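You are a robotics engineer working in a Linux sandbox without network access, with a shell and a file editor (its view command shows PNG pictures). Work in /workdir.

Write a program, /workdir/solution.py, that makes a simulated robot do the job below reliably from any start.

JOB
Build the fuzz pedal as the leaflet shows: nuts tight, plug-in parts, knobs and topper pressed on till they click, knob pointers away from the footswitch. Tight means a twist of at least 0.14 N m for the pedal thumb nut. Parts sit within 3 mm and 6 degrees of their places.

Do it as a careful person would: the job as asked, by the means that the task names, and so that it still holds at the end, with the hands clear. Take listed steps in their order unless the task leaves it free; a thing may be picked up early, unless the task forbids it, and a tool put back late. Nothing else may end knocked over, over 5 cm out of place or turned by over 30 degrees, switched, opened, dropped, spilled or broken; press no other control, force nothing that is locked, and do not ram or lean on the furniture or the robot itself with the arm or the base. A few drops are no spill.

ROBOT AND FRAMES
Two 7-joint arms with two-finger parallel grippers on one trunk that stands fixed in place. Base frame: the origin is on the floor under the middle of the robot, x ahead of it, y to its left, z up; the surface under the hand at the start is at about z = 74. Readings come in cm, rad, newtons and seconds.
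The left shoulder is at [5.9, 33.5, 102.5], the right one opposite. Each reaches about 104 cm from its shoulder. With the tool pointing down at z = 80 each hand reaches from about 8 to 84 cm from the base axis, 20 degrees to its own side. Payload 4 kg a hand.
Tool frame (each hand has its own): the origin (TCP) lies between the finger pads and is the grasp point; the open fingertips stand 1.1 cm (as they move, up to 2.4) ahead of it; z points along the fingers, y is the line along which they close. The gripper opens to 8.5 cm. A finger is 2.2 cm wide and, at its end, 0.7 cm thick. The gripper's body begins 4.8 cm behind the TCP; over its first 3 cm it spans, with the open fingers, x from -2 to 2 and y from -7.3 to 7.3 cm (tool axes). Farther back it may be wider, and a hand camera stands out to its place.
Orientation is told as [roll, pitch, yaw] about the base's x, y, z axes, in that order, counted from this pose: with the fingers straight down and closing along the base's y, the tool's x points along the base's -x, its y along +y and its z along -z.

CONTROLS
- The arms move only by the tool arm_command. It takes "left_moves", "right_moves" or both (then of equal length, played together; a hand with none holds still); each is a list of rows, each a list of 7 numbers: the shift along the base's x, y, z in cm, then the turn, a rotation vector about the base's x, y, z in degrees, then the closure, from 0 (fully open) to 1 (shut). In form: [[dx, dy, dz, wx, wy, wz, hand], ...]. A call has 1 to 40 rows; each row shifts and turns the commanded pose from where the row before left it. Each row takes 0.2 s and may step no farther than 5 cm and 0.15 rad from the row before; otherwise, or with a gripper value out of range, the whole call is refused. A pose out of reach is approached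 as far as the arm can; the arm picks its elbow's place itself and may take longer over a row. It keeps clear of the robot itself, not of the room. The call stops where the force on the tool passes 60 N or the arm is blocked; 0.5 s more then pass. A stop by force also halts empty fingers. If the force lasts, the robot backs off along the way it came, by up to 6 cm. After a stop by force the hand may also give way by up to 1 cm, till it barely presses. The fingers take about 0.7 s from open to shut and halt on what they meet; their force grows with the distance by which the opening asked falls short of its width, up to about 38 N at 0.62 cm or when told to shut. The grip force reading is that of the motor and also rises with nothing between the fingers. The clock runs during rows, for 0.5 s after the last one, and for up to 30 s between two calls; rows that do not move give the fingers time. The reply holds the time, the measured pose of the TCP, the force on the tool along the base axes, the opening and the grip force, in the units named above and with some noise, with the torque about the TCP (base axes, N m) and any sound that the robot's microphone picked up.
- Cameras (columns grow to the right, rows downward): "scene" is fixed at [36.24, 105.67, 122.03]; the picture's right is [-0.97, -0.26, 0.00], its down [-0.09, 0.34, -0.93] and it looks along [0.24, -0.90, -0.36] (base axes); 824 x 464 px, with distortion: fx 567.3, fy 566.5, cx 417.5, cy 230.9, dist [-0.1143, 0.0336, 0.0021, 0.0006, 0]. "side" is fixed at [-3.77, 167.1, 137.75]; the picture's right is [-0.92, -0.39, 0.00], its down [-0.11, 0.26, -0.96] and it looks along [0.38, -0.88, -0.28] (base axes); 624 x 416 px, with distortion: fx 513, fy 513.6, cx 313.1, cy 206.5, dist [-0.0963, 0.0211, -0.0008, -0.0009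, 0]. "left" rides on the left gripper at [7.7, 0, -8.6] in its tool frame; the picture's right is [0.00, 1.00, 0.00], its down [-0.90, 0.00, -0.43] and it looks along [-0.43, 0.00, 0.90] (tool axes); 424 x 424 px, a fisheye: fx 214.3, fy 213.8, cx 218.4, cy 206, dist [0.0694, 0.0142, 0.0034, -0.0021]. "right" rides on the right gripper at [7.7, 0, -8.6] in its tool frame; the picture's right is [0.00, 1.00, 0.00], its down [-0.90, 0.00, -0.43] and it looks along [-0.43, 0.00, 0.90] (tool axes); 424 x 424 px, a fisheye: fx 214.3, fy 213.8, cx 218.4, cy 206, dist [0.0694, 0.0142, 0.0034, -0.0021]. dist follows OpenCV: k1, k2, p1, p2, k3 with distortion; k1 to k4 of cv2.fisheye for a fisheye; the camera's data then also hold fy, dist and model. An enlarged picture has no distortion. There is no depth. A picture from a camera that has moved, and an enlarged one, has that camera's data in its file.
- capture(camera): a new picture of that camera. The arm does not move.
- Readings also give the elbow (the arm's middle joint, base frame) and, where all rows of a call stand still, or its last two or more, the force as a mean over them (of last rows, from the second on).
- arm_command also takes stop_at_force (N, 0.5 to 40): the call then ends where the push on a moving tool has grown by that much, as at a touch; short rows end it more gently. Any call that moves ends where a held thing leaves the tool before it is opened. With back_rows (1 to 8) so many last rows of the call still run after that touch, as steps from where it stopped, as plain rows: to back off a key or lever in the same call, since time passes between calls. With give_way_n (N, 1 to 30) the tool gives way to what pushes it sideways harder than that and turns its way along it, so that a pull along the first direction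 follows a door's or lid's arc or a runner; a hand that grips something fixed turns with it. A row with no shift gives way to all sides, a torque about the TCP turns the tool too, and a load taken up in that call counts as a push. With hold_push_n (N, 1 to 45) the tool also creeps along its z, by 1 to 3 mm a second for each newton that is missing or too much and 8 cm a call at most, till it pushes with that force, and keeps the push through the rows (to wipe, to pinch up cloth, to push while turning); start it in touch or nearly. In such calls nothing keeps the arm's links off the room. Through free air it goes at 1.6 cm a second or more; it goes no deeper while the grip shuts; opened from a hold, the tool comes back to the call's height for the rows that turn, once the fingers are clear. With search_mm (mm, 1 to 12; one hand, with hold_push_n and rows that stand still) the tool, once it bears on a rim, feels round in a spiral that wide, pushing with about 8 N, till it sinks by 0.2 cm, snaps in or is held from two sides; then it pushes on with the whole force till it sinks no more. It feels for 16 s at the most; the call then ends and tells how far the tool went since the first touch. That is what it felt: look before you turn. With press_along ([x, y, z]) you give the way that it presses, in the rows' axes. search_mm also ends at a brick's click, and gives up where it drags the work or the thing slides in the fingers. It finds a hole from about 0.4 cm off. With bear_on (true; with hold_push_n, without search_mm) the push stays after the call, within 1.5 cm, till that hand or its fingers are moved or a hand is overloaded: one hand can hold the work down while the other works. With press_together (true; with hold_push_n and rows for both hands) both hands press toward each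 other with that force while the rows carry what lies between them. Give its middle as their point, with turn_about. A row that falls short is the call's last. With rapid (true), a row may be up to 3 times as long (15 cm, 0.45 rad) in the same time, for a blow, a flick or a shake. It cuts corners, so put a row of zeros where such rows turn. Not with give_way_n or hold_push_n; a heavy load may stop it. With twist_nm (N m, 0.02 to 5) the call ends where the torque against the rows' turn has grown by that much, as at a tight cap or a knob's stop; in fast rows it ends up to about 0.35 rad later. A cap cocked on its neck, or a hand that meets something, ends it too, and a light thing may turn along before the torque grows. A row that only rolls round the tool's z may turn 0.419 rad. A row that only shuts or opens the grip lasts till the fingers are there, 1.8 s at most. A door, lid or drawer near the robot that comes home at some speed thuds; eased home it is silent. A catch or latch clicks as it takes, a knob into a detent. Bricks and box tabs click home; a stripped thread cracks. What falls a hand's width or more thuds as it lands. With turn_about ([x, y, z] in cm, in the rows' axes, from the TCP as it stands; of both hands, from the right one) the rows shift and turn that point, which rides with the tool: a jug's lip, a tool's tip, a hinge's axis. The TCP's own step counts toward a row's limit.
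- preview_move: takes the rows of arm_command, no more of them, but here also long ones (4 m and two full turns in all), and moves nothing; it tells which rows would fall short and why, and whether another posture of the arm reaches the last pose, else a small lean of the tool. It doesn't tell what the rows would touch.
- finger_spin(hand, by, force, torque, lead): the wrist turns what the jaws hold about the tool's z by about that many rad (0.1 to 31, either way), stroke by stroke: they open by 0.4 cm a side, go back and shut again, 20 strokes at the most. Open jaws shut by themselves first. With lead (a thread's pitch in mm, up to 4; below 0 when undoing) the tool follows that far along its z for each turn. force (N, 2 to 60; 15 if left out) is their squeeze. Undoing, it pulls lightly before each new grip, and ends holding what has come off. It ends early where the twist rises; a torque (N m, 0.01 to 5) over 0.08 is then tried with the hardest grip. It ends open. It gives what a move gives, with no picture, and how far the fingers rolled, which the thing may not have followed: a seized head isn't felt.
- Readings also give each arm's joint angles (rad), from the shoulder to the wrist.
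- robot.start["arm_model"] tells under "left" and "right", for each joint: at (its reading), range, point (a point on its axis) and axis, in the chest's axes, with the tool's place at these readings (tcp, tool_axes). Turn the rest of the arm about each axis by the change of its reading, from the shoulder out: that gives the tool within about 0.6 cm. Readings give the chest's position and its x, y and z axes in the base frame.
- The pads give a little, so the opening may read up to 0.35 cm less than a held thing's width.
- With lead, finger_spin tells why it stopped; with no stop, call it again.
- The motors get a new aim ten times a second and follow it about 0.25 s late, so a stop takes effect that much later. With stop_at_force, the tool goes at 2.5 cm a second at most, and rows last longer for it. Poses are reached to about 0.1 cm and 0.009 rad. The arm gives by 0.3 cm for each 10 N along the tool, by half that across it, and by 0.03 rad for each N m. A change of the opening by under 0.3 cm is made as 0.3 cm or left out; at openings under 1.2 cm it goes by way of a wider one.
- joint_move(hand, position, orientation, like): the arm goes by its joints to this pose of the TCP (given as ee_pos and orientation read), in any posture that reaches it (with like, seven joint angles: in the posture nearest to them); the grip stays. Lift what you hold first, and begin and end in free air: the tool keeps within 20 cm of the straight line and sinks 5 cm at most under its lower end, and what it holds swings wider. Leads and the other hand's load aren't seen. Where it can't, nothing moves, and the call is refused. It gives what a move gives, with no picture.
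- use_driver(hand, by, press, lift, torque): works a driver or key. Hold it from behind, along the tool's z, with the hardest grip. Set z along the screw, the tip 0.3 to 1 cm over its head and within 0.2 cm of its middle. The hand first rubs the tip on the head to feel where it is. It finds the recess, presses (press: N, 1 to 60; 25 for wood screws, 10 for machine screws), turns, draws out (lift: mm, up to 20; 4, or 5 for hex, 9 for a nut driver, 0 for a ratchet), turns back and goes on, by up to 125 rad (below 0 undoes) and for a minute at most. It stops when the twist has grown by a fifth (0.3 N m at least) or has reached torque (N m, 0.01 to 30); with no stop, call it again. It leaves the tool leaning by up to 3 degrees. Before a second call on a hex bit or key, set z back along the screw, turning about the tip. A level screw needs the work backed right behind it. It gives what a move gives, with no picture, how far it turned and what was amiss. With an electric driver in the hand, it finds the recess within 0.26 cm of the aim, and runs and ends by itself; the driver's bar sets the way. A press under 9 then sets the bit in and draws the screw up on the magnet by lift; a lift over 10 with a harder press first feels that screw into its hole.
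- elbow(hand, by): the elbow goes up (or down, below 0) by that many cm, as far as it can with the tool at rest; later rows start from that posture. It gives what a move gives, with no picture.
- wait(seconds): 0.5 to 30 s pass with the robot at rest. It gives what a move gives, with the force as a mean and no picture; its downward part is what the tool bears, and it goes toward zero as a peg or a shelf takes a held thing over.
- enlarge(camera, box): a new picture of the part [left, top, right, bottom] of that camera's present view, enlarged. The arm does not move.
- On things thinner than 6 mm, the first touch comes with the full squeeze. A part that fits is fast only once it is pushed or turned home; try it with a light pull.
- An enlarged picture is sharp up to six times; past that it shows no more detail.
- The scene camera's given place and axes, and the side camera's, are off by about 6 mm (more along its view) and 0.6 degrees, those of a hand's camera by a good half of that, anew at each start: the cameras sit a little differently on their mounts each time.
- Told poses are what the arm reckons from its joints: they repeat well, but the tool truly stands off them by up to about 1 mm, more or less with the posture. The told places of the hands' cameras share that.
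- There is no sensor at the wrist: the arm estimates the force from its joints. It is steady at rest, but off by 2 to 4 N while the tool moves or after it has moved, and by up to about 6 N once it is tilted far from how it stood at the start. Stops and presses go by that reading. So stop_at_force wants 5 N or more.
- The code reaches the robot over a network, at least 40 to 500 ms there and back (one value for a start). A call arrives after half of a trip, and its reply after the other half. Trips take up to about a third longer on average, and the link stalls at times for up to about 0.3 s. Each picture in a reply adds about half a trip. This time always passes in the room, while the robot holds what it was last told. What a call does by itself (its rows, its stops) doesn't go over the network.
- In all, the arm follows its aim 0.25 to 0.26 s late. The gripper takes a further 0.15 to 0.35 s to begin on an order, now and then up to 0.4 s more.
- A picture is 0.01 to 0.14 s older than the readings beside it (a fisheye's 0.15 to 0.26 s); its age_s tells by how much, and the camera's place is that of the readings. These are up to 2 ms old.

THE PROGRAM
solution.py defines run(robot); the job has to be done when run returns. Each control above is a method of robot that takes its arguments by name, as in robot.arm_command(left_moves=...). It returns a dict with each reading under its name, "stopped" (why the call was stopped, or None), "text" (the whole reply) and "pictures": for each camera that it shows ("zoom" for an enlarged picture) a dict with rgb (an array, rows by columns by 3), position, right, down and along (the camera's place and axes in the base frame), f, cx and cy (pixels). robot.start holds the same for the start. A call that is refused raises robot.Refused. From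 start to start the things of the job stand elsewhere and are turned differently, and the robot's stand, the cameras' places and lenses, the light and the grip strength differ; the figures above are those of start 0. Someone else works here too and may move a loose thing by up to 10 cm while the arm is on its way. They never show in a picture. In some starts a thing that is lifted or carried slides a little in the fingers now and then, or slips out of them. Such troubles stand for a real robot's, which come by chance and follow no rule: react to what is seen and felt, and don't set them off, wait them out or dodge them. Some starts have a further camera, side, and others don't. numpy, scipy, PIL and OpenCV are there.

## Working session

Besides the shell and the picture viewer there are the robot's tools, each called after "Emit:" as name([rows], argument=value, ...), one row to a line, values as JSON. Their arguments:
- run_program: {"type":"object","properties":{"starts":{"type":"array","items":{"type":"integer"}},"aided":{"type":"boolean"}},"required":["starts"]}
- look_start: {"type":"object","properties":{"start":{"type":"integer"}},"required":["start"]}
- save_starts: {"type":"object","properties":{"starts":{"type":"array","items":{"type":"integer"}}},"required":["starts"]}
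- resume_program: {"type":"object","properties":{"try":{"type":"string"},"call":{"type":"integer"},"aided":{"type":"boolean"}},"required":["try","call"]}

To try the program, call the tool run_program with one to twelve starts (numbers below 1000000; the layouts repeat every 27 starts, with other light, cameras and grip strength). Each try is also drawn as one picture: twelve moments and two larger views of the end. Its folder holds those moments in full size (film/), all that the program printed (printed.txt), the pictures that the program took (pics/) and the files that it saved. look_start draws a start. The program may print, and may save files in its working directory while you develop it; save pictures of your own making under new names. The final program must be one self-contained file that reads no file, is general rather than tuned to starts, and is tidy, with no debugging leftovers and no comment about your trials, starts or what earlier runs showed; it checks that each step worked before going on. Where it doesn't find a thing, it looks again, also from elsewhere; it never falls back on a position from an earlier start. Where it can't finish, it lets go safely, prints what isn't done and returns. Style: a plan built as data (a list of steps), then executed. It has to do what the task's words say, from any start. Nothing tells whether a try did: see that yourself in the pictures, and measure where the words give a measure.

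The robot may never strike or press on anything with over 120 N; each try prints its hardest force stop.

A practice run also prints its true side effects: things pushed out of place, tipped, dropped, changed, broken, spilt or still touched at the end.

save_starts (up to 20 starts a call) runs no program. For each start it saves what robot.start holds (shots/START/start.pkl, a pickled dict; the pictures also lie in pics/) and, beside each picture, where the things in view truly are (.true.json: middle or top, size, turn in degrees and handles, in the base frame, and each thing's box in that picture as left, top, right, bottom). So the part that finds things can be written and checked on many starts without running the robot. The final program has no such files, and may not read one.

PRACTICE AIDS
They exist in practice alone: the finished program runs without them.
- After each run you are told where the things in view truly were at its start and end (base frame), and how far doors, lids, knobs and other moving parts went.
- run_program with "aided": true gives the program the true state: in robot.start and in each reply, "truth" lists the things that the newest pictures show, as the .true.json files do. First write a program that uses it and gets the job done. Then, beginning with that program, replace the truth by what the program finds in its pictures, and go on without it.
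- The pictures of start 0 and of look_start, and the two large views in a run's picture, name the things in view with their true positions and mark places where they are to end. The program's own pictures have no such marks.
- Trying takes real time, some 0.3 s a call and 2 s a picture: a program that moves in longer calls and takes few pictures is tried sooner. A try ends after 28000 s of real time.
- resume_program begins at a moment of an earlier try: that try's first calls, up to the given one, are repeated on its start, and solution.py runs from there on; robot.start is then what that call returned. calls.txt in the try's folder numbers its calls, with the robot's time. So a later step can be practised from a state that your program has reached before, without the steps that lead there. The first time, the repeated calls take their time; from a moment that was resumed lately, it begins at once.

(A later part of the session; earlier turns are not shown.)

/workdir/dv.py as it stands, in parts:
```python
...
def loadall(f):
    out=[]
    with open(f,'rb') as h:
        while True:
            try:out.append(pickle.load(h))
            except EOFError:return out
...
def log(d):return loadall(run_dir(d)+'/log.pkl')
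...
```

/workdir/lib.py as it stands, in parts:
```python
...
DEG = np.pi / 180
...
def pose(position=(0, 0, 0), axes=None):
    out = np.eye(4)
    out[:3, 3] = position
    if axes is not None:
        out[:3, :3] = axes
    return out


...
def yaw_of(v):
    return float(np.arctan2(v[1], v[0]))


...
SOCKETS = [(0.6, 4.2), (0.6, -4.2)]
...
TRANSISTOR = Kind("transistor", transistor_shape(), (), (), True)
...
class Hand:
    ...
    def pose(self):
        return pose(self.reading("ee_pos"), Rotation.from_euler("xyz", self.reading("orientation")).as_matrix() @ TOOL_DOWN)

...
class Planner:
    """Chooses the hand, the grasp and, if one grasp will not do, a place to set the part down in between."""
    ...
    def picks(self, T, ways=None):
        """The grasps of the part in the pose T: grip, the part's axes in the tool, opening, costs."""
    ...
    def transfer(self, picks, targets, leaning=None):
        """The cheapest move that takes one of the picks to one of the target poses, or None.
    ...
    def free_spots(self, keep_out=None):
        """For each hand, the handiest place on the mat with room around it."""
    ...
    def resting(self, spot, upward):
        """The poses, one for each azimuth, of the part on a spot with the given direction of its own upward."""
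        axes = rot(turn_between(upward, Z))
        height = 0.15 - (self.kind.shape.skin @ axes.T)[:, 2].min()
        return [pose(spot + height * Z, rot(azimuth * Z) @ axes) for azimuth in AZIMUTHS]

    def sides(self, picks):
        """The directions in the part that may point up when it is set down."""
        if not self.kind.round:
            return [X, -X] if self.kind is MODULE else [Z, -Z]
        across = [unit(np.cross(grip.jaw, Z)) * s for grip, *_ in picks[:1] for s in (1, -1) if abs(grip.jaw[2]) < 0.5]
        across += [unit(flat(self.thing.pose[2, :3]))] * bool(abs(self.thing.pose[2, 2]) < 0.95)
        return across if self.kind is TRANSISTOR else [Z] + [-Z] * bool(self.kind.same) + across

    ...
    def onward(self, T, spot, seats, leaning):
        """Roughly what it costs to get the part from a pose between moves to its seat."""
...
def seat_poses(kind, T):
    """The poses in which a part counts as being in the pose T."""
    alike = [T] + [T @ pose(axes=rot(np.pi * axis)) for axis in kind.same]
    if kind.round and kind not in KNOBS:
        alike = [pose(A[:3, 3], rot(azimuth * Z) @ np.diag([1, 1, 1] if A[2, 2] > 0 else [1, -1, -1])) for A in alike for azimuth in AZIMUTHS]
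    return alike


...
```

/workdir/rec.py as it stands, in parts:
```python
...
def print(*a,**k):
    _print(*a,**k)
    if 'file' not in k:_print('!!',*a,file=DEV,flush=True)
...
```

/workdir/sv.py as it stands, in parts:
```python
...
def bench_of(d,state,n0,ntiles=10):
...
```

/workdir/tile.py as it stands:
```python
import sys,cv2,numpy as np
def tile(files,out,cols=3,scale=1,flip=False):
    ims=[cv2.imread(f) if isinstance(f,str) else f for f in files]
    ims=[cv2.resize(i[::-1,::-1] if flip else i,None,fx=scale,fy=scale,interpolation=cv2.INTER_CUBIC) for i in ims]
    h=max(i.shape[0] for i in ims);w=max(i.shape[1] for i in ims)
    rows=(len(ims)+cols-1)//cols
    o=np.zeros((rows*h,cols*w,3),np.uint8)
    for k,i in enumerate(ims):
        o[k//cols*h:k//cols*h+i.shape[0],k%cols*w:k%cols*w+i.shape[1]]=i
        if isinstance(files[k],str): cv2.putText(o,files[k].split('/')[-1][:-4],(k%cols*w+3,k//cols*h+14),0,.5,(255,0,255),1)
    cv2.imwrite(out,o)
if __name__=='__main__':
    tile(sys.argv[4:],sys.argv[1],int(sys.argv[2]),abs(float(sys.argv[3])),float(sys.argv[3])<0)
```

```bash
cd /workdir && sed -n '/== step 9/,/== step 10/p' runs/025_start20/dev.txt | sed -n 2,18p | cut -c1-250; cat > t35.py <<'EOF'
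from sv import *
B=bench_of('runs/025_start20','10',None)
th=[t for t in B.loose if t.kind is TRANSISTOR][0];print(th.pose)
P=Planner(B,th);picks=P.picks(th.pose);print(len(picks),[round(p[3].min(),1) for p in picks[:10]])
seats=seat_poses(TRANSISTOR,B.pedal@pose((*SOCKETS[1],2.56)))
print(P.sides(picks))
for spot in P.free_spots():
    for up in P.sides(picks):
        print(spot,up)
        for T in P.resting(spot,up):
            m=P.transfer(picks,[T])
            if m:print('  ',round(yaw_of(T[:3,2])/DEG),m.hand.name,round(m.cost,1),round(P.onward(T,spot,seats,in_good_view),1))
EOF
python3 t35.py
```

```text
PICK transistor [ 52.357 -29.82   74.569] t180 r c4.0 0/0>-117/0 (0.75,0.45) w0.97 -> [ 59.5   -37.     75.819] t180
  440 t910 travel<hover l [ 45.9   45.44 100.06] F [ 0.6  1.1 -0.7] w 1.72  
  441 t913 travel<hover r [ 51.7  -29.61  80.2 ] F [-0.1 -1.2  0.3] w 1.96  
  442 fit confirm transistor 0.69 n121 d [-0.051  0.011  0.   ] r [-0.  0.  0.] at [ 52.306 -29.809  74.569]
  443 t916 steady<take_hold r [ 51.55 -29.85  78.77] F [ 0.2 -2.2  0.6] w 1.96  
  444 t918 descend<take_hold r [ 51.46 -29.84  76.52] F [ 0.8 -1.   0.6] w 1.96  
  445 t919 set_opening<take_hold r [ 51.46 -29.83  76.54] F [ 0.7 -0.9  0.5] w 0.95 T[52.3,-29.8,74.9]^180 
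  446 t921 pick_up<_rpick r [ 51.49 -29.84  79.09] F [-0.6 -0.8 -0.5] w 0.95 T[52.3,-29.8,77.4]^180 
  447 t924 travel<set_down r [ 55.32 -32.79  87.96] F [ 0.  -1.1 -0.3] w 0.95 T[55.8,-33.5,86.3]^180 right hand out of reach, approached as far as the arm can: row 12 (row 12: joint 6, 7 at its end (1 is at the shoulder); short by 0.7 cm and 0.14 rad
  448 fit look_at_load transistor 0.80 n73 d [-0.032  0.002 -0.02 ] r [ 0.1 -1.   0. ] at [0.817 0.002 1.95 ]
  448 fit look_at_load transistor 0.67 n73 d [-0.022  0.003 -0.015] r [ 0. -0. -0.] at [0.828 0.003 1.954]
  449 t926 set_down<fetch r [ 56.27 -33.78  85.44] F [ 0.5 -0.8  0.8] w 0.95 T[56.8,-34.5,83.7]^180 right hand out of reach, approached as far as the arm can: row 2 (row 2: joint 7 at its end (1 is at the shoulder); short by 1.2 cm and 0.0 rad)
  450 t927 descend<set_down r [ 56.83 -34.55  83.48] F [-1.1 -0.6  0.2] w 0.95 T[57.4,-35.2,81.8]^179 right hand out of reach, approached as far as the arm can: row 5 (row 5: joint 6, 7 at its end (1 is at the shoulder); short by 0.3 cm and 0.0 rad)
  451 t929 set_opening<let_go r [ 56.82 -34.53  83.49] F [-1.1 -0.5  0.2] w 1.72  
  452 t930 let_go<set_down r [ 56.81 -34.48  85.95] F [-0.1 -1.4 -0.2] w 1.72  
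  453 t934 travel<pictures r [ 51.93 -29.98  85.5 ] F [ 0.8 -1.2  0. ] w 1.72  
  455 t937 travel<pictures r [ 51.14 -42.59  85.51] F [0.1 0.  0.2] w 1.72  
[[ -1.     -0.     -0.     59.528]
 [ -0.      1.     -0.    -36.943]
 [  0.     -0.     -1.     75.669]
 [  0.      0.      0.      1.   ]]
768 [np.float64(0.9), np.float64(0.9), np.float64(0.9), np.float64(0.9), np.float64(0.9), np.float64(0.9), np.float64(0.9), np.float64(0.9), np.float64(0.9), np.float64(0.9)]
[array([ 0.866, -0.5  ,  0.   ]), array([-0.866,  0.5  , -0.   ])]
[59.    23.    75.094] [ 0.866 -0.5    0.   ]
[59.    23.    75.094] [-0.866  0.5   -0.   ]
[ 59.5   -37.     75.094] [ 0.866 -0.5    0.   ]
[ 59.5   -37.     75.094] [-0.866  0.5   -0.   ]
```

```bash
cd /workdir && grep -c "out of reach" runs/02[2-5]*/dev.txt | tr '\n' ' ' | sed 's/runs\///g;s/\/dev.txt//g'; echo; grep -h "out of reach" runs/02[3-5]*/dev.txt | sed 's/F \[.*hand out of reach, approached as far as the arm can//' | cut -c1-170 | head -40; python3 - <<'EOF'
from dv import *
L=loadall('runs/025_start20/log.pkl')
print(L[0][3]['arm_model']['right']['range'])
for n,name,k,q in L:
    if n in(441,446,447,449,450,453):print(n,q['right_joint angles'],q['right_elbow'],q['right_ee_pos'],q['right_orientation'])
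EOF
```

```text
022_start1:0 022_start2:0 022_start3:0 022_start4:0 023_start0:0 023_start1:0 023_start3:0 023_start4:0 023_start5:0 024_start10:0 024_start11:0 024_start12:0 024_start13:0 024_start2:0 024_start4:0 024_start6:0 024_start7:0 024_start8:0 024_start9:0 025_start14:0 025_start15:29 025_start16:0 025_start17:0 025_start18:0 025_start19:0 025_start20:26 025_start21:0 025_start22:0 025_start23:0 
  707 t1546 travel<hover r [ 69.29 -12.44  87.67] : row 5 (row 5: joint 7 at its end (1 is at the shoulder); short by 1.4 cm and 0.035 rad)
  709 t1547 steady<take_hold r [ 69.3  -12.6   87.62] : row 1 (row 1: joint 7 at its end (1 is at the shoulder); short by 1.1 cm and 0.035 rad)
  710 t1548 steady<take_hold r [ 69.34 -12.92  87.46] : row 1 (row 1: joint 7 at its end (1 is at the shoulder); short by 1.2 cm and 0.052 rad)
  721 t1566 travel<hover r [ 75.92 -33.23  87.99] : row 6 (row 6: joint 7 at its end (1 is at the shoulder); short by 0.2 cm and 0.07 rad)
  723 t1567 steady<take_hold r [ 75.9  -33.27  87.92] : row 1 (row 1: joint 7 at its end (1 is at the shoulder); short by 0.9 cm and 0.087 rad)
  724 t1568 steady<take_hold r [ 75.89 -33.3   87.85] : row 1 (row 1: joint 7 at its end (1 is at the shoulder); short by 0.7 cm and 0.087 rad)
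  735 t1586 travel<hover r [ 75.87 -33.08  87.96] : row 6 (row 6: joint 7 at its end (1 is at the shoulder); short by 0.0 cm and 0.07 rad)
  737 t1587 steady<take_hold r [ 75.88 -33.06  87.97] : row 1 (row 1: joint 7 at its end (1 is at the shoulder); short by 1.2 cm and 0.105 rad)
  738 t1588 steady<take_hold r [ 75.78 -33.02  87.9 ] : row 1 (row 1: joint 7 at its end (1 is at the shoulder); short by 0.7 cm and 0.087 rad)
  749 t1606 travel<hover r [ 76.03 -33.01  88.  ] : row 6 (row 6: joint 7 at its end (1 is at the shoulder); short by 0.1 cm and 0.087 rad)
  751 t1607 steady<take_hold r [ 76.05 -32.97  87.81] : row 1 (row 1: joint 7 at its end (1 is at the shoulder); short by 0.9 cm and 0.087 rad)
  752 t1608 steady<take_hold r [ 76.05 -33.    87.86] : row 1 (row 1: joint 7 at its end (1 is at the shoulder); short by 0.9 cm and 0.105 rad)
  763 t1625 travel<hover r [ 75.98 -32.99  88.03] : row 6 (row 6: joint 7 at its end (1 is at the shoulder); short by 0.1 cm and 0.07 rad)
  765 t1626 steady<take_hold r [ 75.9  -32.98  88.01] : row 1 (row 1: joint 7 at its end (1 is at the shoulder); short by 1.0 cm and 0.087 rad)
  766 t1627 steady<take_hold r [ 75.86 -33.09  87.9 ] : row 1 (row 1: joint 7 at its end (1 is at the shoulder); short by 0.7 cm and 0.087 rad)
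  773 t1634 let_go<free_hands r [ 75.8  -33.31  88.99] : row 2 (row 2: joint 7 at its end (1 is at the shoulder); short by 0.9 cm and 0.017 rad)
  780 t1655 travel<sight_seat r [73.65 -3.84 87.96] : row 27 (row 27: joint 7 at its end (1 is at the shoulder); short by 0.5 cm and 0.035 rad)
  786 t1659 line_up<plug_in r [73.94 -3.69 86.52] : row 3 (row 3: joint 7 at its end (1 is at the shoulder); short by 2.1 cm and 0.017 rad)
  787 t1660 descend<line_up r [74.03 -3.57 86.38] : row 1 (row 1: joint 7 at its end (1 is at the shoulder); short by 0.3 cm and 0.0 rad)
  788 t1661 travel<set_down r [73.98 -3.69 87.35] : row 1 (row 1: joint 7 at its end (1 is at the shoulder); short by 0.7 cm and 0.0 rad)
  807 t1707 travel<sight_seat r [73.95 -3.81 88.02] : row 27 (row 27: joint 7 at its end (1 is at the shoulder); short by 0.5 cm and 0.035 rad)
  813 t1711 line_up<plug_in r [73.37 -3.86 86.45] : row 2 (row 2: joint 7 at its end (1 is at the shoulder); short by 0.7 cm and 0.0 rad)
  815 t1714 steady<line_up r [74.89 -3.51 85.75] : row 1 (row 1: joint 7 at its end (1 is at the shoulder); short by 0.9 cm and 0.017 rad)
  816 t1714 steady<line_up r [74.89 -3.46 85.69] : row 1 (row 1: joint 7 at its end (1 is at the shoulder); short by 1.4 cm and 0.035 rad)
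  817 t1715 steady<line_up r [74.91 -3.44 85.73] : row 1 (row 1: joint 7 at its end (1 is at the shoulder); short by 1.3 cm and 0.035 rad)
  825 t1727 look_at_seat<press r [74.82 -3.63 86.83] : row 1 (row 1: joint 7 at its end (1 is at the shoulder); short by 0.9 cm and 0.0 rad)
  859 t1773 travel<hover r [ 61.74 -19.4   88.44] : row 8 (row 8: joint 7 at its end (1 is at the shoulder); short by 0.6 cm and 0.017 rad)
  861 t1774 steady<take_hold r [ 61.76 -19.53  88.45] : row 1 (row 1: joint 7 at its end (1 is at the shoulder); short by 1.3 cm and 0.035 rad)
  862 t1775 steady<take_hold r [ 61.63 -19.62  88.33] : row 1 (row 1: joint 7 at its end (1 is at the shoulder); short by 1.4 cm and 0.052 rad)
  447 t924 travel<set_down r [ 55.32 -32.79  87.96] : row 12 (row 12: joint 6, 7 at its end (1 is at the shoulder); short by 0.7 cm and 0.14 rad)
  449 t926 set_down<fetch r [ 56.27 -33.78  85.44] : row 2 (row 2: joint 7 at its end (1 is at the shoulder); short by 1.2 cm and 0.0 rad)
  450 t927 descend<set_down r [ 56.83 -34.55  83.48] : row 5 (row 5: joint 6, 7 at its end (1 is at the shoulder); short by 0.3 cm and 0.0 rad)
  508 t1054 travel<set_down r [ 58.91 -36.5   87.95] : row 22 (row 22: joint 7 at its end (1 is at the shoulder); short by 0.1 cm and 0.07 rad)
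  527 t1099 travel<set_down r [ 59.47 -37.03  88.06] : row 22 (row 22: joint 6, 7 at its end (1 is at the shoulder); short by 0.1 cm and 0.122 rad)
  546 t1141 travel<set_down r [ 59.56 -37.12  87.93] : row 22 (row 22: joint 6, 7 at its end (1 is at the shoulder); short by 0.1 cm and 0.122 rad)
  583 t1222 travel<set_down r [ 59.37 -37.04  87.94] : row 22 (row 22: joint 6, 7 at its end (1 is at the shoulder); short by 0.1 cm and 0.122 rad)
  657 t1380 travel<set_down r [ 59.59 -37.08  87.96] : row 22 (row 22: joint 6, 7 at its end (1 is at the shoulder); short by 0.1 cm and 0.105 rad)
  675 t1418 travel<set_down r [ 59.5  -37.05  88.08] : row 22 (row 22: joint 7 at its end (1 is at the shoulder); short by 0.0 cm and 0.07 rad)
  693 t1457 travel<set_down r [ 59.5  -37.05  87.92] : row 22 (row 22: joint 6, 7 at its end (1 is at the shoulder); short by 0.0 cm and 0.07 rad)
  729 t1536 travel<set_down r [ 59.54 -37.19  87.88] : row 22 (row 22: joint 7 at its end (1 is at the shoulder); short by 0.0 cm and 0.14 rad)
[[-3.05433, 3.05433], [-2.19911, 2.19911], [-3.05433, 3.05433], [0.03491, 2.53073], [-3.05433, 3.05433], [-2.04204, 2.04204], [-3.05433, 3.05433]]
441 [0.654, 0.85, 0.953, 1.815, 2.283, -0.955, -2.459] [31.79, -14.2, 129.81] [51.7, -29.61, 80.2] [-0.007, 0.0, 3.138]
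446 [0.651, 0.869, 0.942, 1.829, 2.264, -0.929, -2.435] [32.28, -13.93, 129.21] [51.49, -29.84, 79.09] [0.002, -0.002, -3.136]
447 [0.648, 1.492, 2.047, 1.618, 1.681, -2.044, -3.056] [40.39, -8.79, 105.2] [55.32, -32.79, 87.96] [-0.002, -0.002, 2.213]
449 [0.635, 1.51, 1.983, 1.613, 1.653, -1.979, -3.061] [40.71, -9.2, 104.49] [56.27, -33.78, 85.44] [-0.002, 0.0, 2.215]
450 [0.595, 1.609, 2.056, 1.613, 1.548, -2.051, -3.058] [41.61, -10.71, 100.31] [56.83, -34.55, 83.48] [0.0, 0.007, 2.222]
453 [0.911, 1.321, 1.843, 2.046, 1.672, -1.604, -1.902] [32.1, -1.5, 112.3] [51.93, -29.98, 85.5] [0.004, 0.26, -3.072]
```

```bash
cd /workdir && cat > t36.py <<'EOF'
from dv import *
import sys
for d in sorted(glob.glob('runs/02[3-5]_start*')):
    L=loadall(d+'/log.pkl');out=[]
    for h in('left','right'):
        J=np.array([q[h+'_joint angles'] for n,name,k,q in L if h+'_joint angles' in q]);E=np.array([q[h+'_elbow'] for n,name,k,q in L if h+'_elbow' in q])
        out.append(f"{h[0]} j6<0:{(J[:,5]<0).mean():.2f} minj6 {J[:,5].min():.2f} j3 {J[:,2].min():.1f}..{J[:,2].max():.1f} ez {E[:,2].min():.0f}")
    print(d[5:],' | '.join(out))
for d,h in (('025_start15','right'),('025_start20','right')):
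    L=loadall(f'runs/{d}/log.pkl');prev=None;c=0
    for n,name,k,q in L:
        if name=='enlarge':continue
        j=q[h+'_joint angles']
        if prev and np.sign(j[5])!=np.sign(prev[1][5]) and c<3:
            c+=1
            for a in(prev,(n,j,q[h+'_elbow'],q[h+'_ee_pos'],q[h+'_orientation'])):print(d,*a)
        prev=(n,j,q[h+'_elbow'],q[h+'_ee_pos'],q[h+'_orientation'])
EOF
python3 t36.py
```

```text
023_start0 l j6<0:0.00 minj6 0.32 j3 -0.7..1.1 ez 109 | r j6<0:0.03 minj6 -0.07 j3 -1.1..0.7 ez 112
023_start1 l j6<0:0.00 minj6 0.36 j3 -0.4..0.8 ez 117 | r j6<0:0.00 minj6 0.30 j3 -1.2..0.6 ez 114
023_start3 l j6<0:0.00 minj6 0.34 j3 -0.4..0.7 ez 118 | r j6<0:0.00 minj6 0.44 j3 -1.2..0.1 ez 118
023_start4 l j6<0:0.00 minj6 0.31 j3 -1.2..0.3 ez 118 | r j6<0:0.00 minj6 0.41 j3 -0.3..0.7 ez 115
023_start5 l j6<0:0.00 minj6 0.05 j3 -1.3..0.8 ez 114 | r j6<0:0.00 minj6 0.31 j3 -1.0..-0.1 ez 116
024_start10 l j6<0:0.00 minj6 0.33 j3 -0.7..0.6 ez 116 | r j6<0:0.00 minj6 0.35 j3 -0.9..0.2 ez 116
024_start11 l j6<0:0.00 minj6 0.30 j3 -0.5..0.6 ez 114 | r j6<0:0.00 minj6 0.30 j3 -0.7..0.6 ez 113
024_start12 l j6<0:0.00 minj6 0.33 j3 -0.9..0.3 ez 114 | r j6<0:0.03 minj6 -0.20 j3 -1.3..0.8 ez 111
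024_start13 l j6<0:0.00 minj6 0.32 j3 -1.3..0.5 ez 112 | r j6<0:0.01 minj6 -0.28 j3 -1.1..1.1 ez 114
024_start2 l j6<0:0.01 minj6 -0.09 j3 -0.7..1.5 ez 103 | r j6<0:0.00 minj6 0.10 j3 -1.0..0.7 ez 113
024_start4 l j6<0:0.00 minj6 0.40 j3 -1.2..0.1 ez 110 | r j6<0:0.00 minj6 -0.04 j3 -0.5..0.5 ez 115
024_start6 l j6<0:0.00 minj6 0.32 j3 -1.1..0.1 ez 114 | r j6<0:0.06 minj6 -0.16 j3 -1.3..1.2 ez 111
024_start7 l j6<0:0.00 minj6 0.37 j3 -1.2..0.5 ez 117 | r j6<0:0.00 minj6 0.15 j3 -0.8..0.9 ez 114
024_start8 l j6<0:0.00 minj6 0.33 j3 -0.7..0.3 ez 116 | r j6<0:0.00 minj6 0.33 j3 -1.5..-0.1 ez 107
024_start9 l j6<0:0.00 minj6 0.21 j3 -0.6..0.6 ez 116 | r j6<0:0.00 minj6 -0.14 j3 -0.9..1.8 ez 108
025_start14 l j6<0:0.01 minj6 -0.46 j3 -0.8..0.8 ez 114 | r j6<0:0.00 minj6 0.37 j3 -0.1..1.1 ez 111
025_start15 l j6<0:0.00 minj6 0.31 j3 -0.6..0.4 ez 111 | r j6<0:0.29 minj6 -1.80 j3 -2.0..0.4 ez 104
025_start16 l j6<0:0.00 minj6 0.26 j3 -0.7..0.5 ez 105 | r j6<0:0.00 minj6 0.28 j3 -0.8..0.8 ez 114
025_start17 l j6<0:0.01 minj6 -0.15 j3 -0.6..1.0 ez 115 | r j6<0:0.00 minj6 0.15 j3 -0.8..0.8 ez 110
025_start18 l j6<0:0.00 minj6 0.07 j3 -0.8..1.1 ez 115 | r j6<0:0.00 minj6 0.39 j3 -1.2..0.4 ez 112
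025_start19 l j6<0:0.00 minj6 0.31 j3 -0.8..0.7 ez 117 | r j6<0:0.00 minj6 0.15 j3 -1.3..0.9 ez 112
025_start20 l j6<0:0.00 minj6 -0.03 j3 -0.5..0.7 ez 114 | r j6<0:0.72 minj6 -2.05 j3 -1.3..2.1 ez 100
025_start21 l j6<0:0.00 minj6 0.34 j3 -0.9..0.6 ez 113 | r j6<0:0.00 minj6 0.16 j3 -1.2..1.4 ez 110
025_start22 l j6<0:0.01 minj6 -0.20 j3 -1.2..0.5 ez 114 | r j6<0:0.00 minj6 0.30 j3 -1.1..-0.0 ez 113
025_start23 l j6<0:0.01 minj6 -0.10 j3 -0.5..0.9 ez 107 | r j6<0:0.00 minj6 0.30 j3 -0.4..0.7 ez 117
025_start15 635 [0.248, 1.054, -0.419, 0.81, 0.312, 1.1, 1.052] [41.51, -24.7, 123.51] [72.39, -2.74, 86.29] [0.174, 0.167, -1.541]
025_start15 637 [0.01, 1.042, 0.01, 1.354, 0.01, -0.124, -0.019] [42.38, -33.11, 123.7] [87.28, -32.61, 80.57] [0.002, 0.87, -3.14]
025_start15 645 [0.01, 1.012, 0.01, 1.354, 0.01, -0.094, -0.019] [41.69, -33.21, 124.82] [87.32, -32.6, 82.3] [0.002, 0.87, -3.14]
025_start15 646 [0.087, 1.045, -0.009, 0.773, 0.007, 1.066, 0.007] [42.29, -30.4, 123.59] [80.42, -26.14, 85.93] [0.002, 0.257, -3.042]
025_start15 650 [0.003, 1.237, 0.01, 0.475, -0.019, 0.908, 0.017] [45.81, -33.39, 116.2] [92.28, -32.56, 84.98] [0.0, 0.522, -3.129]
025_start15 652 [0.002, 1.031, -0.002, 1.395, -0.005, -0.154, 0.007] [42.08, -33.49, 124.08] [86.39, -32.68, 80.48] [0.002, 0.871, -3.136]
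025_start20 382 [0.307, 0.963, -0.216, 1.529, 0.901, 1.292, 0.541] [39.09, -23.12, 126.59] [54.14, -32.4, 80.33] [-0.001, -0.785, -1.581]
025_start20 383 [1.087, 0.873, 0.904, 1.922, 0.942, -0.33, -1.573] [21.9, -4.49, 129.11] [65.63, -9.33, 85.98] [-0.002, 0.79, -3.032]
```

```bash
cd /workdir && sed -n '/TEST interruption/,/FAILED/p' runs/025_start17/dev.txt | cut -c1-190 | head -34; echo ......; sed -n '/== step 17/,/== step 18/p' runs/025_start18/dev.txt | cut -c1-260 | sed -n '38,110p'
```

```text
!! Trying to screw the thumb nut: TEST interruption.
PICK thumb nut [ 57.585 -10.913  75.692] t0 r c1.2 -15/0>118/0 (0.00,0.45) w2.07 -> [ 74.542 -19.439  81.033] t0
  518 t1064 travel<hover r [ 57.71 -10.84  81.81] F [-1.   0.2  0.7] w 3.04  
  519 fit confirm thumb nut 0.81 n127 d [ 0.013 -0.002 -0.   ] r [-0. -0. -0.] at [ 57.598 -10.915  75.692]
  520 t1066 steady<take_hold r [ 57.63 -10.86  79.99] F [ 0.3 -1.2  0.9] w 3.04  
  521 t1067 descend<take_hold r [ 57.63 -10.86  77.76] F [-0.4 -0.6  0.7] w 3.04  
  522 t1069 set_opening<take_hold r [ 57.62 -10.86  77.77] F [-0.5 -0.4  0.7] w 2.09 T[57.6,-10.8,75.7]^1 
  523 t1070 pick_up<_rpick r [ 57.7  -10.83  80.33] F [ 0.2 -1.4 -0.8] w 2.09 T[57.7,-10.8,78.3]^1 
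  524 t1076 travel<sight_seat r [ 75.69 -21.4   86.49] F [-0.1  0.   0.9] w 2.09 T[75.7,-21.4,84.4]^1 
  526 fit sight_pedal S:face plate 0.83 n282 d [ 0.006 -0.014  0.017] r [-0.   0.   0.2] at [ 67.627 -24.563  76.25 ]
  527 t1078 sight_seat<line_up r [ 70.19 -21.72  86.45] F [ 1.4 -0.8 -0.8] w 2.09 T[70.2,-21.7,84.4]^1 
  528 fit sight_seat T:thumb nut 0.17 n220 d [ 0.004  0.044 -0.03 ] r [-0.  0. -0.] at [ 74.535 -19.382  76.216]
  529 fit look_at_load thumb nut 0.86 n98 d [-0.049  0.006  0.005] r [ 0.1  0.4 -0. ] at [-0.056  0.006  2.082]
  529 fit look_at_load thumb nut 0.82 n98 d [-0.034  0.006 -0.018] r [ 0.  0. -0.] at [-0.041  0.006  2.059]
  530 t1080 line_up<screw r [ 74.58 -19.34  86.51] F [-1.4 -1.1 -0.5] w 2.09 T[74.6,-19.3,84.5]^1 
  531 t1081 descend<line_up r [ 74.57 -19.35  85.34] F [ 0.2 -0.7  0.1] w 2.09 T[74.6,-19.4,83.3]^1 
  532 t1083 steady<line_up r [ 74.55 -19.32  84.75] F [-0.8 -0.2  3.4] w 2.09 T[74.6,-19.3,82.7]^0 
  533 t1085 steady<line_up r [ 74.52 -19.43  84.78] F [-1.1 -1.1  4.7] w 2.09 T[74.6,-19.5,82.7]^0 
  534 t1086 descend<sink r [ 74.52 -19.43  84.78] F [ 0.1 -0.7  1. ] w 2.09 T[74.6,-19.5,82.7]^0 stopped in row 3 (right hand): FORCE
  535 t1090 wiggle<work_in r [ 74.61 -19.46  84.75] F [-1.7 -1.   5.7] w 2.09 T[74.6,-19.5,82.7]^0 
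  536 t1091 descend<sink r [ 74.6  -19.47  84.75] F [-0.7 -1.   1.4] w 2.09 T[74.6,-19.5,82.7]^0 stopped in row 3 (right hand): FORCE
  537 t1094 wiggle<work_in r [ 74.66 -19.41  84.74] F [ 0.2 -1.4  5.5] w 2.09 T[74.7,-19.4,82.7]^0 
  538 t1096 descend<sink r [ 74.64 -19.41  84.74] F [-0.2 -0.9  0.2] w 2.09 T[74.7,-19.4,82.7]^0 stopped in row 3 (right hand): FORCE
  539 t1099 wiggle<work_in r [ 74.61 -19.43  84.74] F [-2.3 -1.4  5.8] w 2.09 T[74.6,-19.4,82.7]^0 
  540 t1101 descend<sink r [ 74.59 -19.42  84.74] F [-0.6 -1.4  0.2] w 2.09 T[74.6,-19.4,82.7]^0 stopped in row 3 (right hand): FORCE
  541 t1104 wiggle<work_in r [ 74.64 -19.44  84.74] F [-0.3 -1.8  5.9] w 2.09 T[74.7,-19.5,82.7]^0 
  542 t1106 descend<sink r [ 74.62 -19.43  84.74] F [ 0.1 -0.4  0.7] w 2.09 T[74.6,-19.4,82.7]^0 stopped in row 3 (right hand): FORCE
  543 t1109 wiggle<work_in r [ 74.58 -19.37  84.74] F [-0.8 -1.4  6. ] w 2.09 T[74.6,-19.4,82.7]^0 
  544 t1110 descend<sink r [ 74.6  -19.36  84.74] F [-0.3 -0.4  0.2] w 2.09 T[74.6,-19.4,82.7]^0 stopped in row 3 (right hand): FORCE
  545 t1114 wiggle<work_in r [ 74.57 -19.37  84.74] F [-0.6 -1.3  6.1] w 2.09 T[74.6,-19.4,82.7]^0 
!! Trying to screw the thumb nut: the nut does not go onto its post.
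  546 t1120 travel<set_down r [ 57.67 -10.88  81.44] F [ 0.2 -1.3  0. ] w 2.09 T[57.6,-10.8,79.4]^0 
  547 fit look_at_load thumb nut 0.86 n98 d [-0.025 -0.002  0.012] r [ 0.   0.4 -0. ] at [-0.065  0.003  2.071]
  547 fit look_at_load thumb nut 0.84 n98 d [-0.015 -0.002 -0.005] r [-0.  0.  0.] at [-0.056  0.004  2.054]
......
  441 t972 slide_pedal<screw r [62.92 -1.03 84.22] F [12.8 -3.8  2.8] w 0.81  
  442 t974 set_opening<let_go r [62.92 -1.01 84.23] F [ 0.9 -1.3  1. ] w 1.59  
  443 t975 let_go<slide_pedal r [61.72 -0.58 86.32] F [ 0.2 -1.7 -0.9] w 1.59  
  444 t976 slide_pedal<screw r [61.71 -0.6  86.31] F [ 0.3 -1.7 -1. ] w 1.59  
  445 fit sight_pedal S:face plate 0.94 n228 d [-0.025  0.01   0.013] r [0.  0.  0.1] at [62.918 -0.922 76.244]
!! Trying to screw the thumb nut: the pedal did not slide all the way.
  446 t982 travel<hover r [63.58 -0.82 87.9 ] F [ 2.9  0.1 -0.1] w 1.59  
  447 fit sight_pedal S:face plate 0.91 n261 d [ 0.007  0.035 -0.004] r [0. 0. 0.] at [62.925 -0.888 76.24 ]
  448 t984 steady<take_hold r [63.58 -0.82 86.1 ] F [ 1.3 -0.5  1.2] w 1.59  
  449 t986 steady<take_hold r [63.44 -0.82 86.11] F [ 1.2 -1.1  1.7] w 1.59  
  450 t988 descend<take_hold r [63.49 -0.91 83.87] F [2.4 1.5 1.4] w 1.59  
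  451 t990 set_opening<take_hold r [63.45 -0.89 83.91] F [1.9 1.7 1.8] w 0.81  
  452 t992 slide_pedal<screw r [63.19 -0.93 84.08] F [11.1  2.   1.5] w 0.81  
  453 t993 set_opening<let_go r [63.21 -0.94 84.16] F [ 0.6 -0.1 -1. ] w 1.59  
  454 t995 let_go<slide_pedal r [62.59 -0.85 86.43] F [ 0.6  0.  -0.7] w 1.59  
  455 t996 slide_pedal<screw r [62.59 -0.85 86.43] F [ 0.7  0.1 -0.7] w 1.59  
  456 fit sight_pedal S:face plate 0.89 n228 d [ 0.095 -0.085  0.005] r [-0.   0.   0.1] at [62.869 -0.989 76.245]
PICK thumb nut [57.213 15.185 75.692] t0 l c1.5 -60/0>-30/0 (0.00,0.45) w2.07 -> [69.906  3.959 81.045] t0
  457 t1005 travel<hover r [ 46.03 -45.28 100.51] F [ 1.1 -0.2  0.2] w 1.59  
  458 t1010 travel<hover l [57.39 15.23 81.76] F [0.1 1.3 1.3] w 3.16  
  459 fit confirm thumb nut 0.78 n128 d [ 0.066  0.072 -0.   ] r [-0. -0.  0.] at [57.279 15.256 75.692]
  460 t1012 steady<take_hold l [57.42 15.28 80.  ] F [-0.1  1.8  2.7] w 3.16  
  461 t1014 steady<take_hold l [57.27 15.21 79.99] F [0.4 1.2 2.4] w 3.16  
  462 t1016 descend<take_hold l [57.34 15.23 77.82] F [-0.3  1.6  2.9] w 3.16  
  463 t1018 set_opening<take_hold l [57.34 15.22 77.82] F [-0.5  1.5  3.2] w 1.97 T[57.3,15.3,75.7]^3 
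  464 t1019 pick_up<_rpick l [57.29 15.28 80.31] F [ 0.1  1.5 -1.4] w 1.97 T[57.3,15.3,78.2]^3 
  465 t1022 travel<sight_seat l [68.21  5.03 86.45] F [-0.7  1.4  2. ] w 1.97 T[68.1,5.0,84.4]^3 
  467 fit sight_pedal S:face plate 0.88 n267 d [ 0.078 -0.002 -0.023] r [ 0.  -0.  -0.2] at [62.947 -0.99  76.222]
  468 t1026 sight_seat<line_up l [63.93  7.43 86.49] F [ 0.3  0.2 -0.4] w 1.97 T[63.9,7.4,84.4]^3 
  469 fit sight_seat T:thumb nut 0.54 n220 d [ 0.055 -0.037  0.043] r [0. 0. 0.] at [70.053  3.898 76.266]
  470 fit look_at_load thumb nut 0.76 n87 d [-0.036 -0.007  0.002] r [-0.3  1.2  0. ] at [-0.103 -0.007  2.13 ]
  470 fit look_at_load thumb nut 0.62 n89 d [-0.023  0.    -0.015] r [-0.  0. -0.] at [-0.089  0.     2.113]
  471 t1028 line_up<screw l [70.21  3.8  86.46] F [-1.2  1.9  1.6] w 1.97 T[70.1,3.8,84.4]^2 
  472 t1030 descend<line_up l [70.32  3.83 85.38] F [-0.5  1.2  2.5] w 1.97 T[70.2,3.9,83.3]^2 
  473 t1032 steady<line_up l [70.31  3.8  84.63] F [-0.9  1.6  1.4] w 1.97 T[70.2,3.8,82.5]^2 
  474 t1034 steady<line_up l [70.19  3.8  84.7 ] F [0.4 1.9 2.4] w 1.97 T[70.1,3.8,82.6]^2 
  475 t1036 descend<sink l [70.19  3.8  84.07] F [0.4 1.2 2.4] w 1.97 T[70.1,3.8,82.0]^1 stopped in row 4 (left hand): FORCE
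  476 t1056 spin<spin l [70.21  3.9  83.8 ] F [-0.2  2.2  0.8] w 0.0  fingers rolled: 2.618 strokes: 2 stopped: the grip shut on nothing
  477 t1058 set_opening<let_go l [70.21  3.9  83.8 ] F [-0.1  2.1  0.1] w 1.28  
  478 t1059 let_go<screw l [70.22  3.85 86.32] F [ 0.4  1.6 -0.6] w 1.28  
!! Trying to screw the thumb nut: the nut did not come tight on the face plate.
  479 t1064 travel<hover l [ 45.97  45.51 100.59] F [-0.3  0.9  1.2] w 1.28  
  480 t1070 travel<hover r [63.59 -0.87 87.96] F [ 1.9 -1.2  1.7] w 1.59  
  481 fit sight_pedal S:face plate 0.91 n239 d [-0.078 -0.058  0.028] r [-0.  -0.   0.1] at [62.869 -1.049 76.251]
  482 t1072 steady<take_hold r [63.51 -0.95 86.13] F [ 1.4 -0.8  2.1] w 1.59  
  483 t1074 steady<take_hold r [63.36 -0.97 86.1 ] F [0.8 0.6 0.5] w 1.59  
  484 t1076 descend<take_hold r [63.38 -1.01 83.88] F [-0.3  0.6  1.3] w 1.59  
  485 t1078 set_opening<take_hold r [63.36 -0.99 83.92] F [0.3 0.8 1.3] w 0.81  
  486 t1080 slide_pedal<screw r [63.21 -1.01 84.02] F [10.5  0.7 -0.5] w 0.81  
  487 t1082 set_opening<let_go r [63.23 -1.01 84.05] F [ 0.4  0.5 -0.7] w 1.59  
  488 t1083 let_go<slide_pedal r [62.51 -0.81 86.48] F [ 0.6  0.5 -0.1] w 1.59  
  489 t1085 slide_pedal<screw r [62.54 -0.83 86.43] F [0.8 0.7 0.2] w 1.59  
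  490 fit sight_pedal S:face plate 0.90 n258 d [-0.011  0.039  0.008] r [-0.   0.   0.3] at [62.83  -1.013 76.26 ]
PICK thumb nut [ 59.851 -21.609  75.692] t0 r c0.2 0/0>51/0 (-0.15,0.60) w2.07 -> [ 59.5   -28.     75.842] t0
  491 t1095 travel<hover r [ 60.1  -21.44  81.72] F [ 0.7 -0.5  2. ] w 3.07  
  492 fit confirm thumb nut 0.78 n128 d [-0.017 -0.003  0.   ] r [ 0.  0. -0.] at [ 59.833 -21.612  75.692]
  493 t1098 steady<take_hold r [ 60.12 -21.43  79.87] F [ 0.3 -0.9  1.8] w 3.07  
  494 t1100 steady<take_hold r [ 60.04 -21.58  79.86] F [ 1.8 -0.4  1.5] w 3.07  
  495 t1101 descend<take_hold r [ 60.   -21.61  77.69] F [ 0.  -0.4  1.3] w 3.07  
  496 t1103 set_opening<take_hold r [ 60.02 -21.62  77.74] F [ 0.  -0.4  1.5] w 2.09 T[59.9,-21.6,75.7]^0 
  497 t1104 pick_up<_rpick r [ 60.08 -21.61  80.17] F [ 0.8 -0.7 -1.4] w 2.09 T[60.0,-21.6,78.1]^0 
  498 t1109 travel<set_down r [ 59.73 -27.69  81.87] F [ 0.5 -0.3  1. ] w 2.09 T[59.7,-27.8,79.9]^0 
  499 fit look_at_load thumb nut 0.84 n101 d [ 0.007  0.007 -0.   ] r [-0.1 -0.1  0. ] at [-0.172  0.007  2.048]
  499 fit look_at_load thumb nut 0.83 n101 d [0.005 0.004 0.002] r [ 0. -0. -0.] at [-0.174  0.004  2.051]
  500 t1110 set_down<fetch r [ 59.73 -27.62  79.45] F [ 1.2 -0.8  0.2] w 2.09 T[59.6,-27.8,77.4]^1 
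  501 t1112 descend<set_down r [ 59.74 -27.69  77.73] F [ 2.7 -0.4  1.2] w 2.09 T[59.7,-27.8,75.7]^0 
  502 t1114 set_opening<let_go r [ 59.74 -27.69  77.73] F [ 2.8 -0.4  0.6] w 2.87  
  503 t1115 let_go<set_down r [ 59.68 -27.67  80.19] F [ 0.3  0.  -1.7] w 2.87  
  504 t1119 travel<pictures r [ 50.57 -22.16  86.29] F [-0.2 -1.1  1.3] w 2.87  
  506 t1122 travel<pictures r [ 51.96 -34.61  86.32] F [ 0.4 -0.3  2. ] w 2.87  
  508 t1126 travel<pictures r [ 60.13 -27.49  86.29] F [0.9 0.4 0.6] w 2.87  
  505 rec [ 59.5 -28. ] thumb nut 0.82 t0; 1.0s
PICK thumb nut [ 59.63  -27.847  75.692] t0 r c0.2 75/0>-28/0 (0.00,0.60) w2.07 -> [ 59.5   -28.     75.842] t0
```

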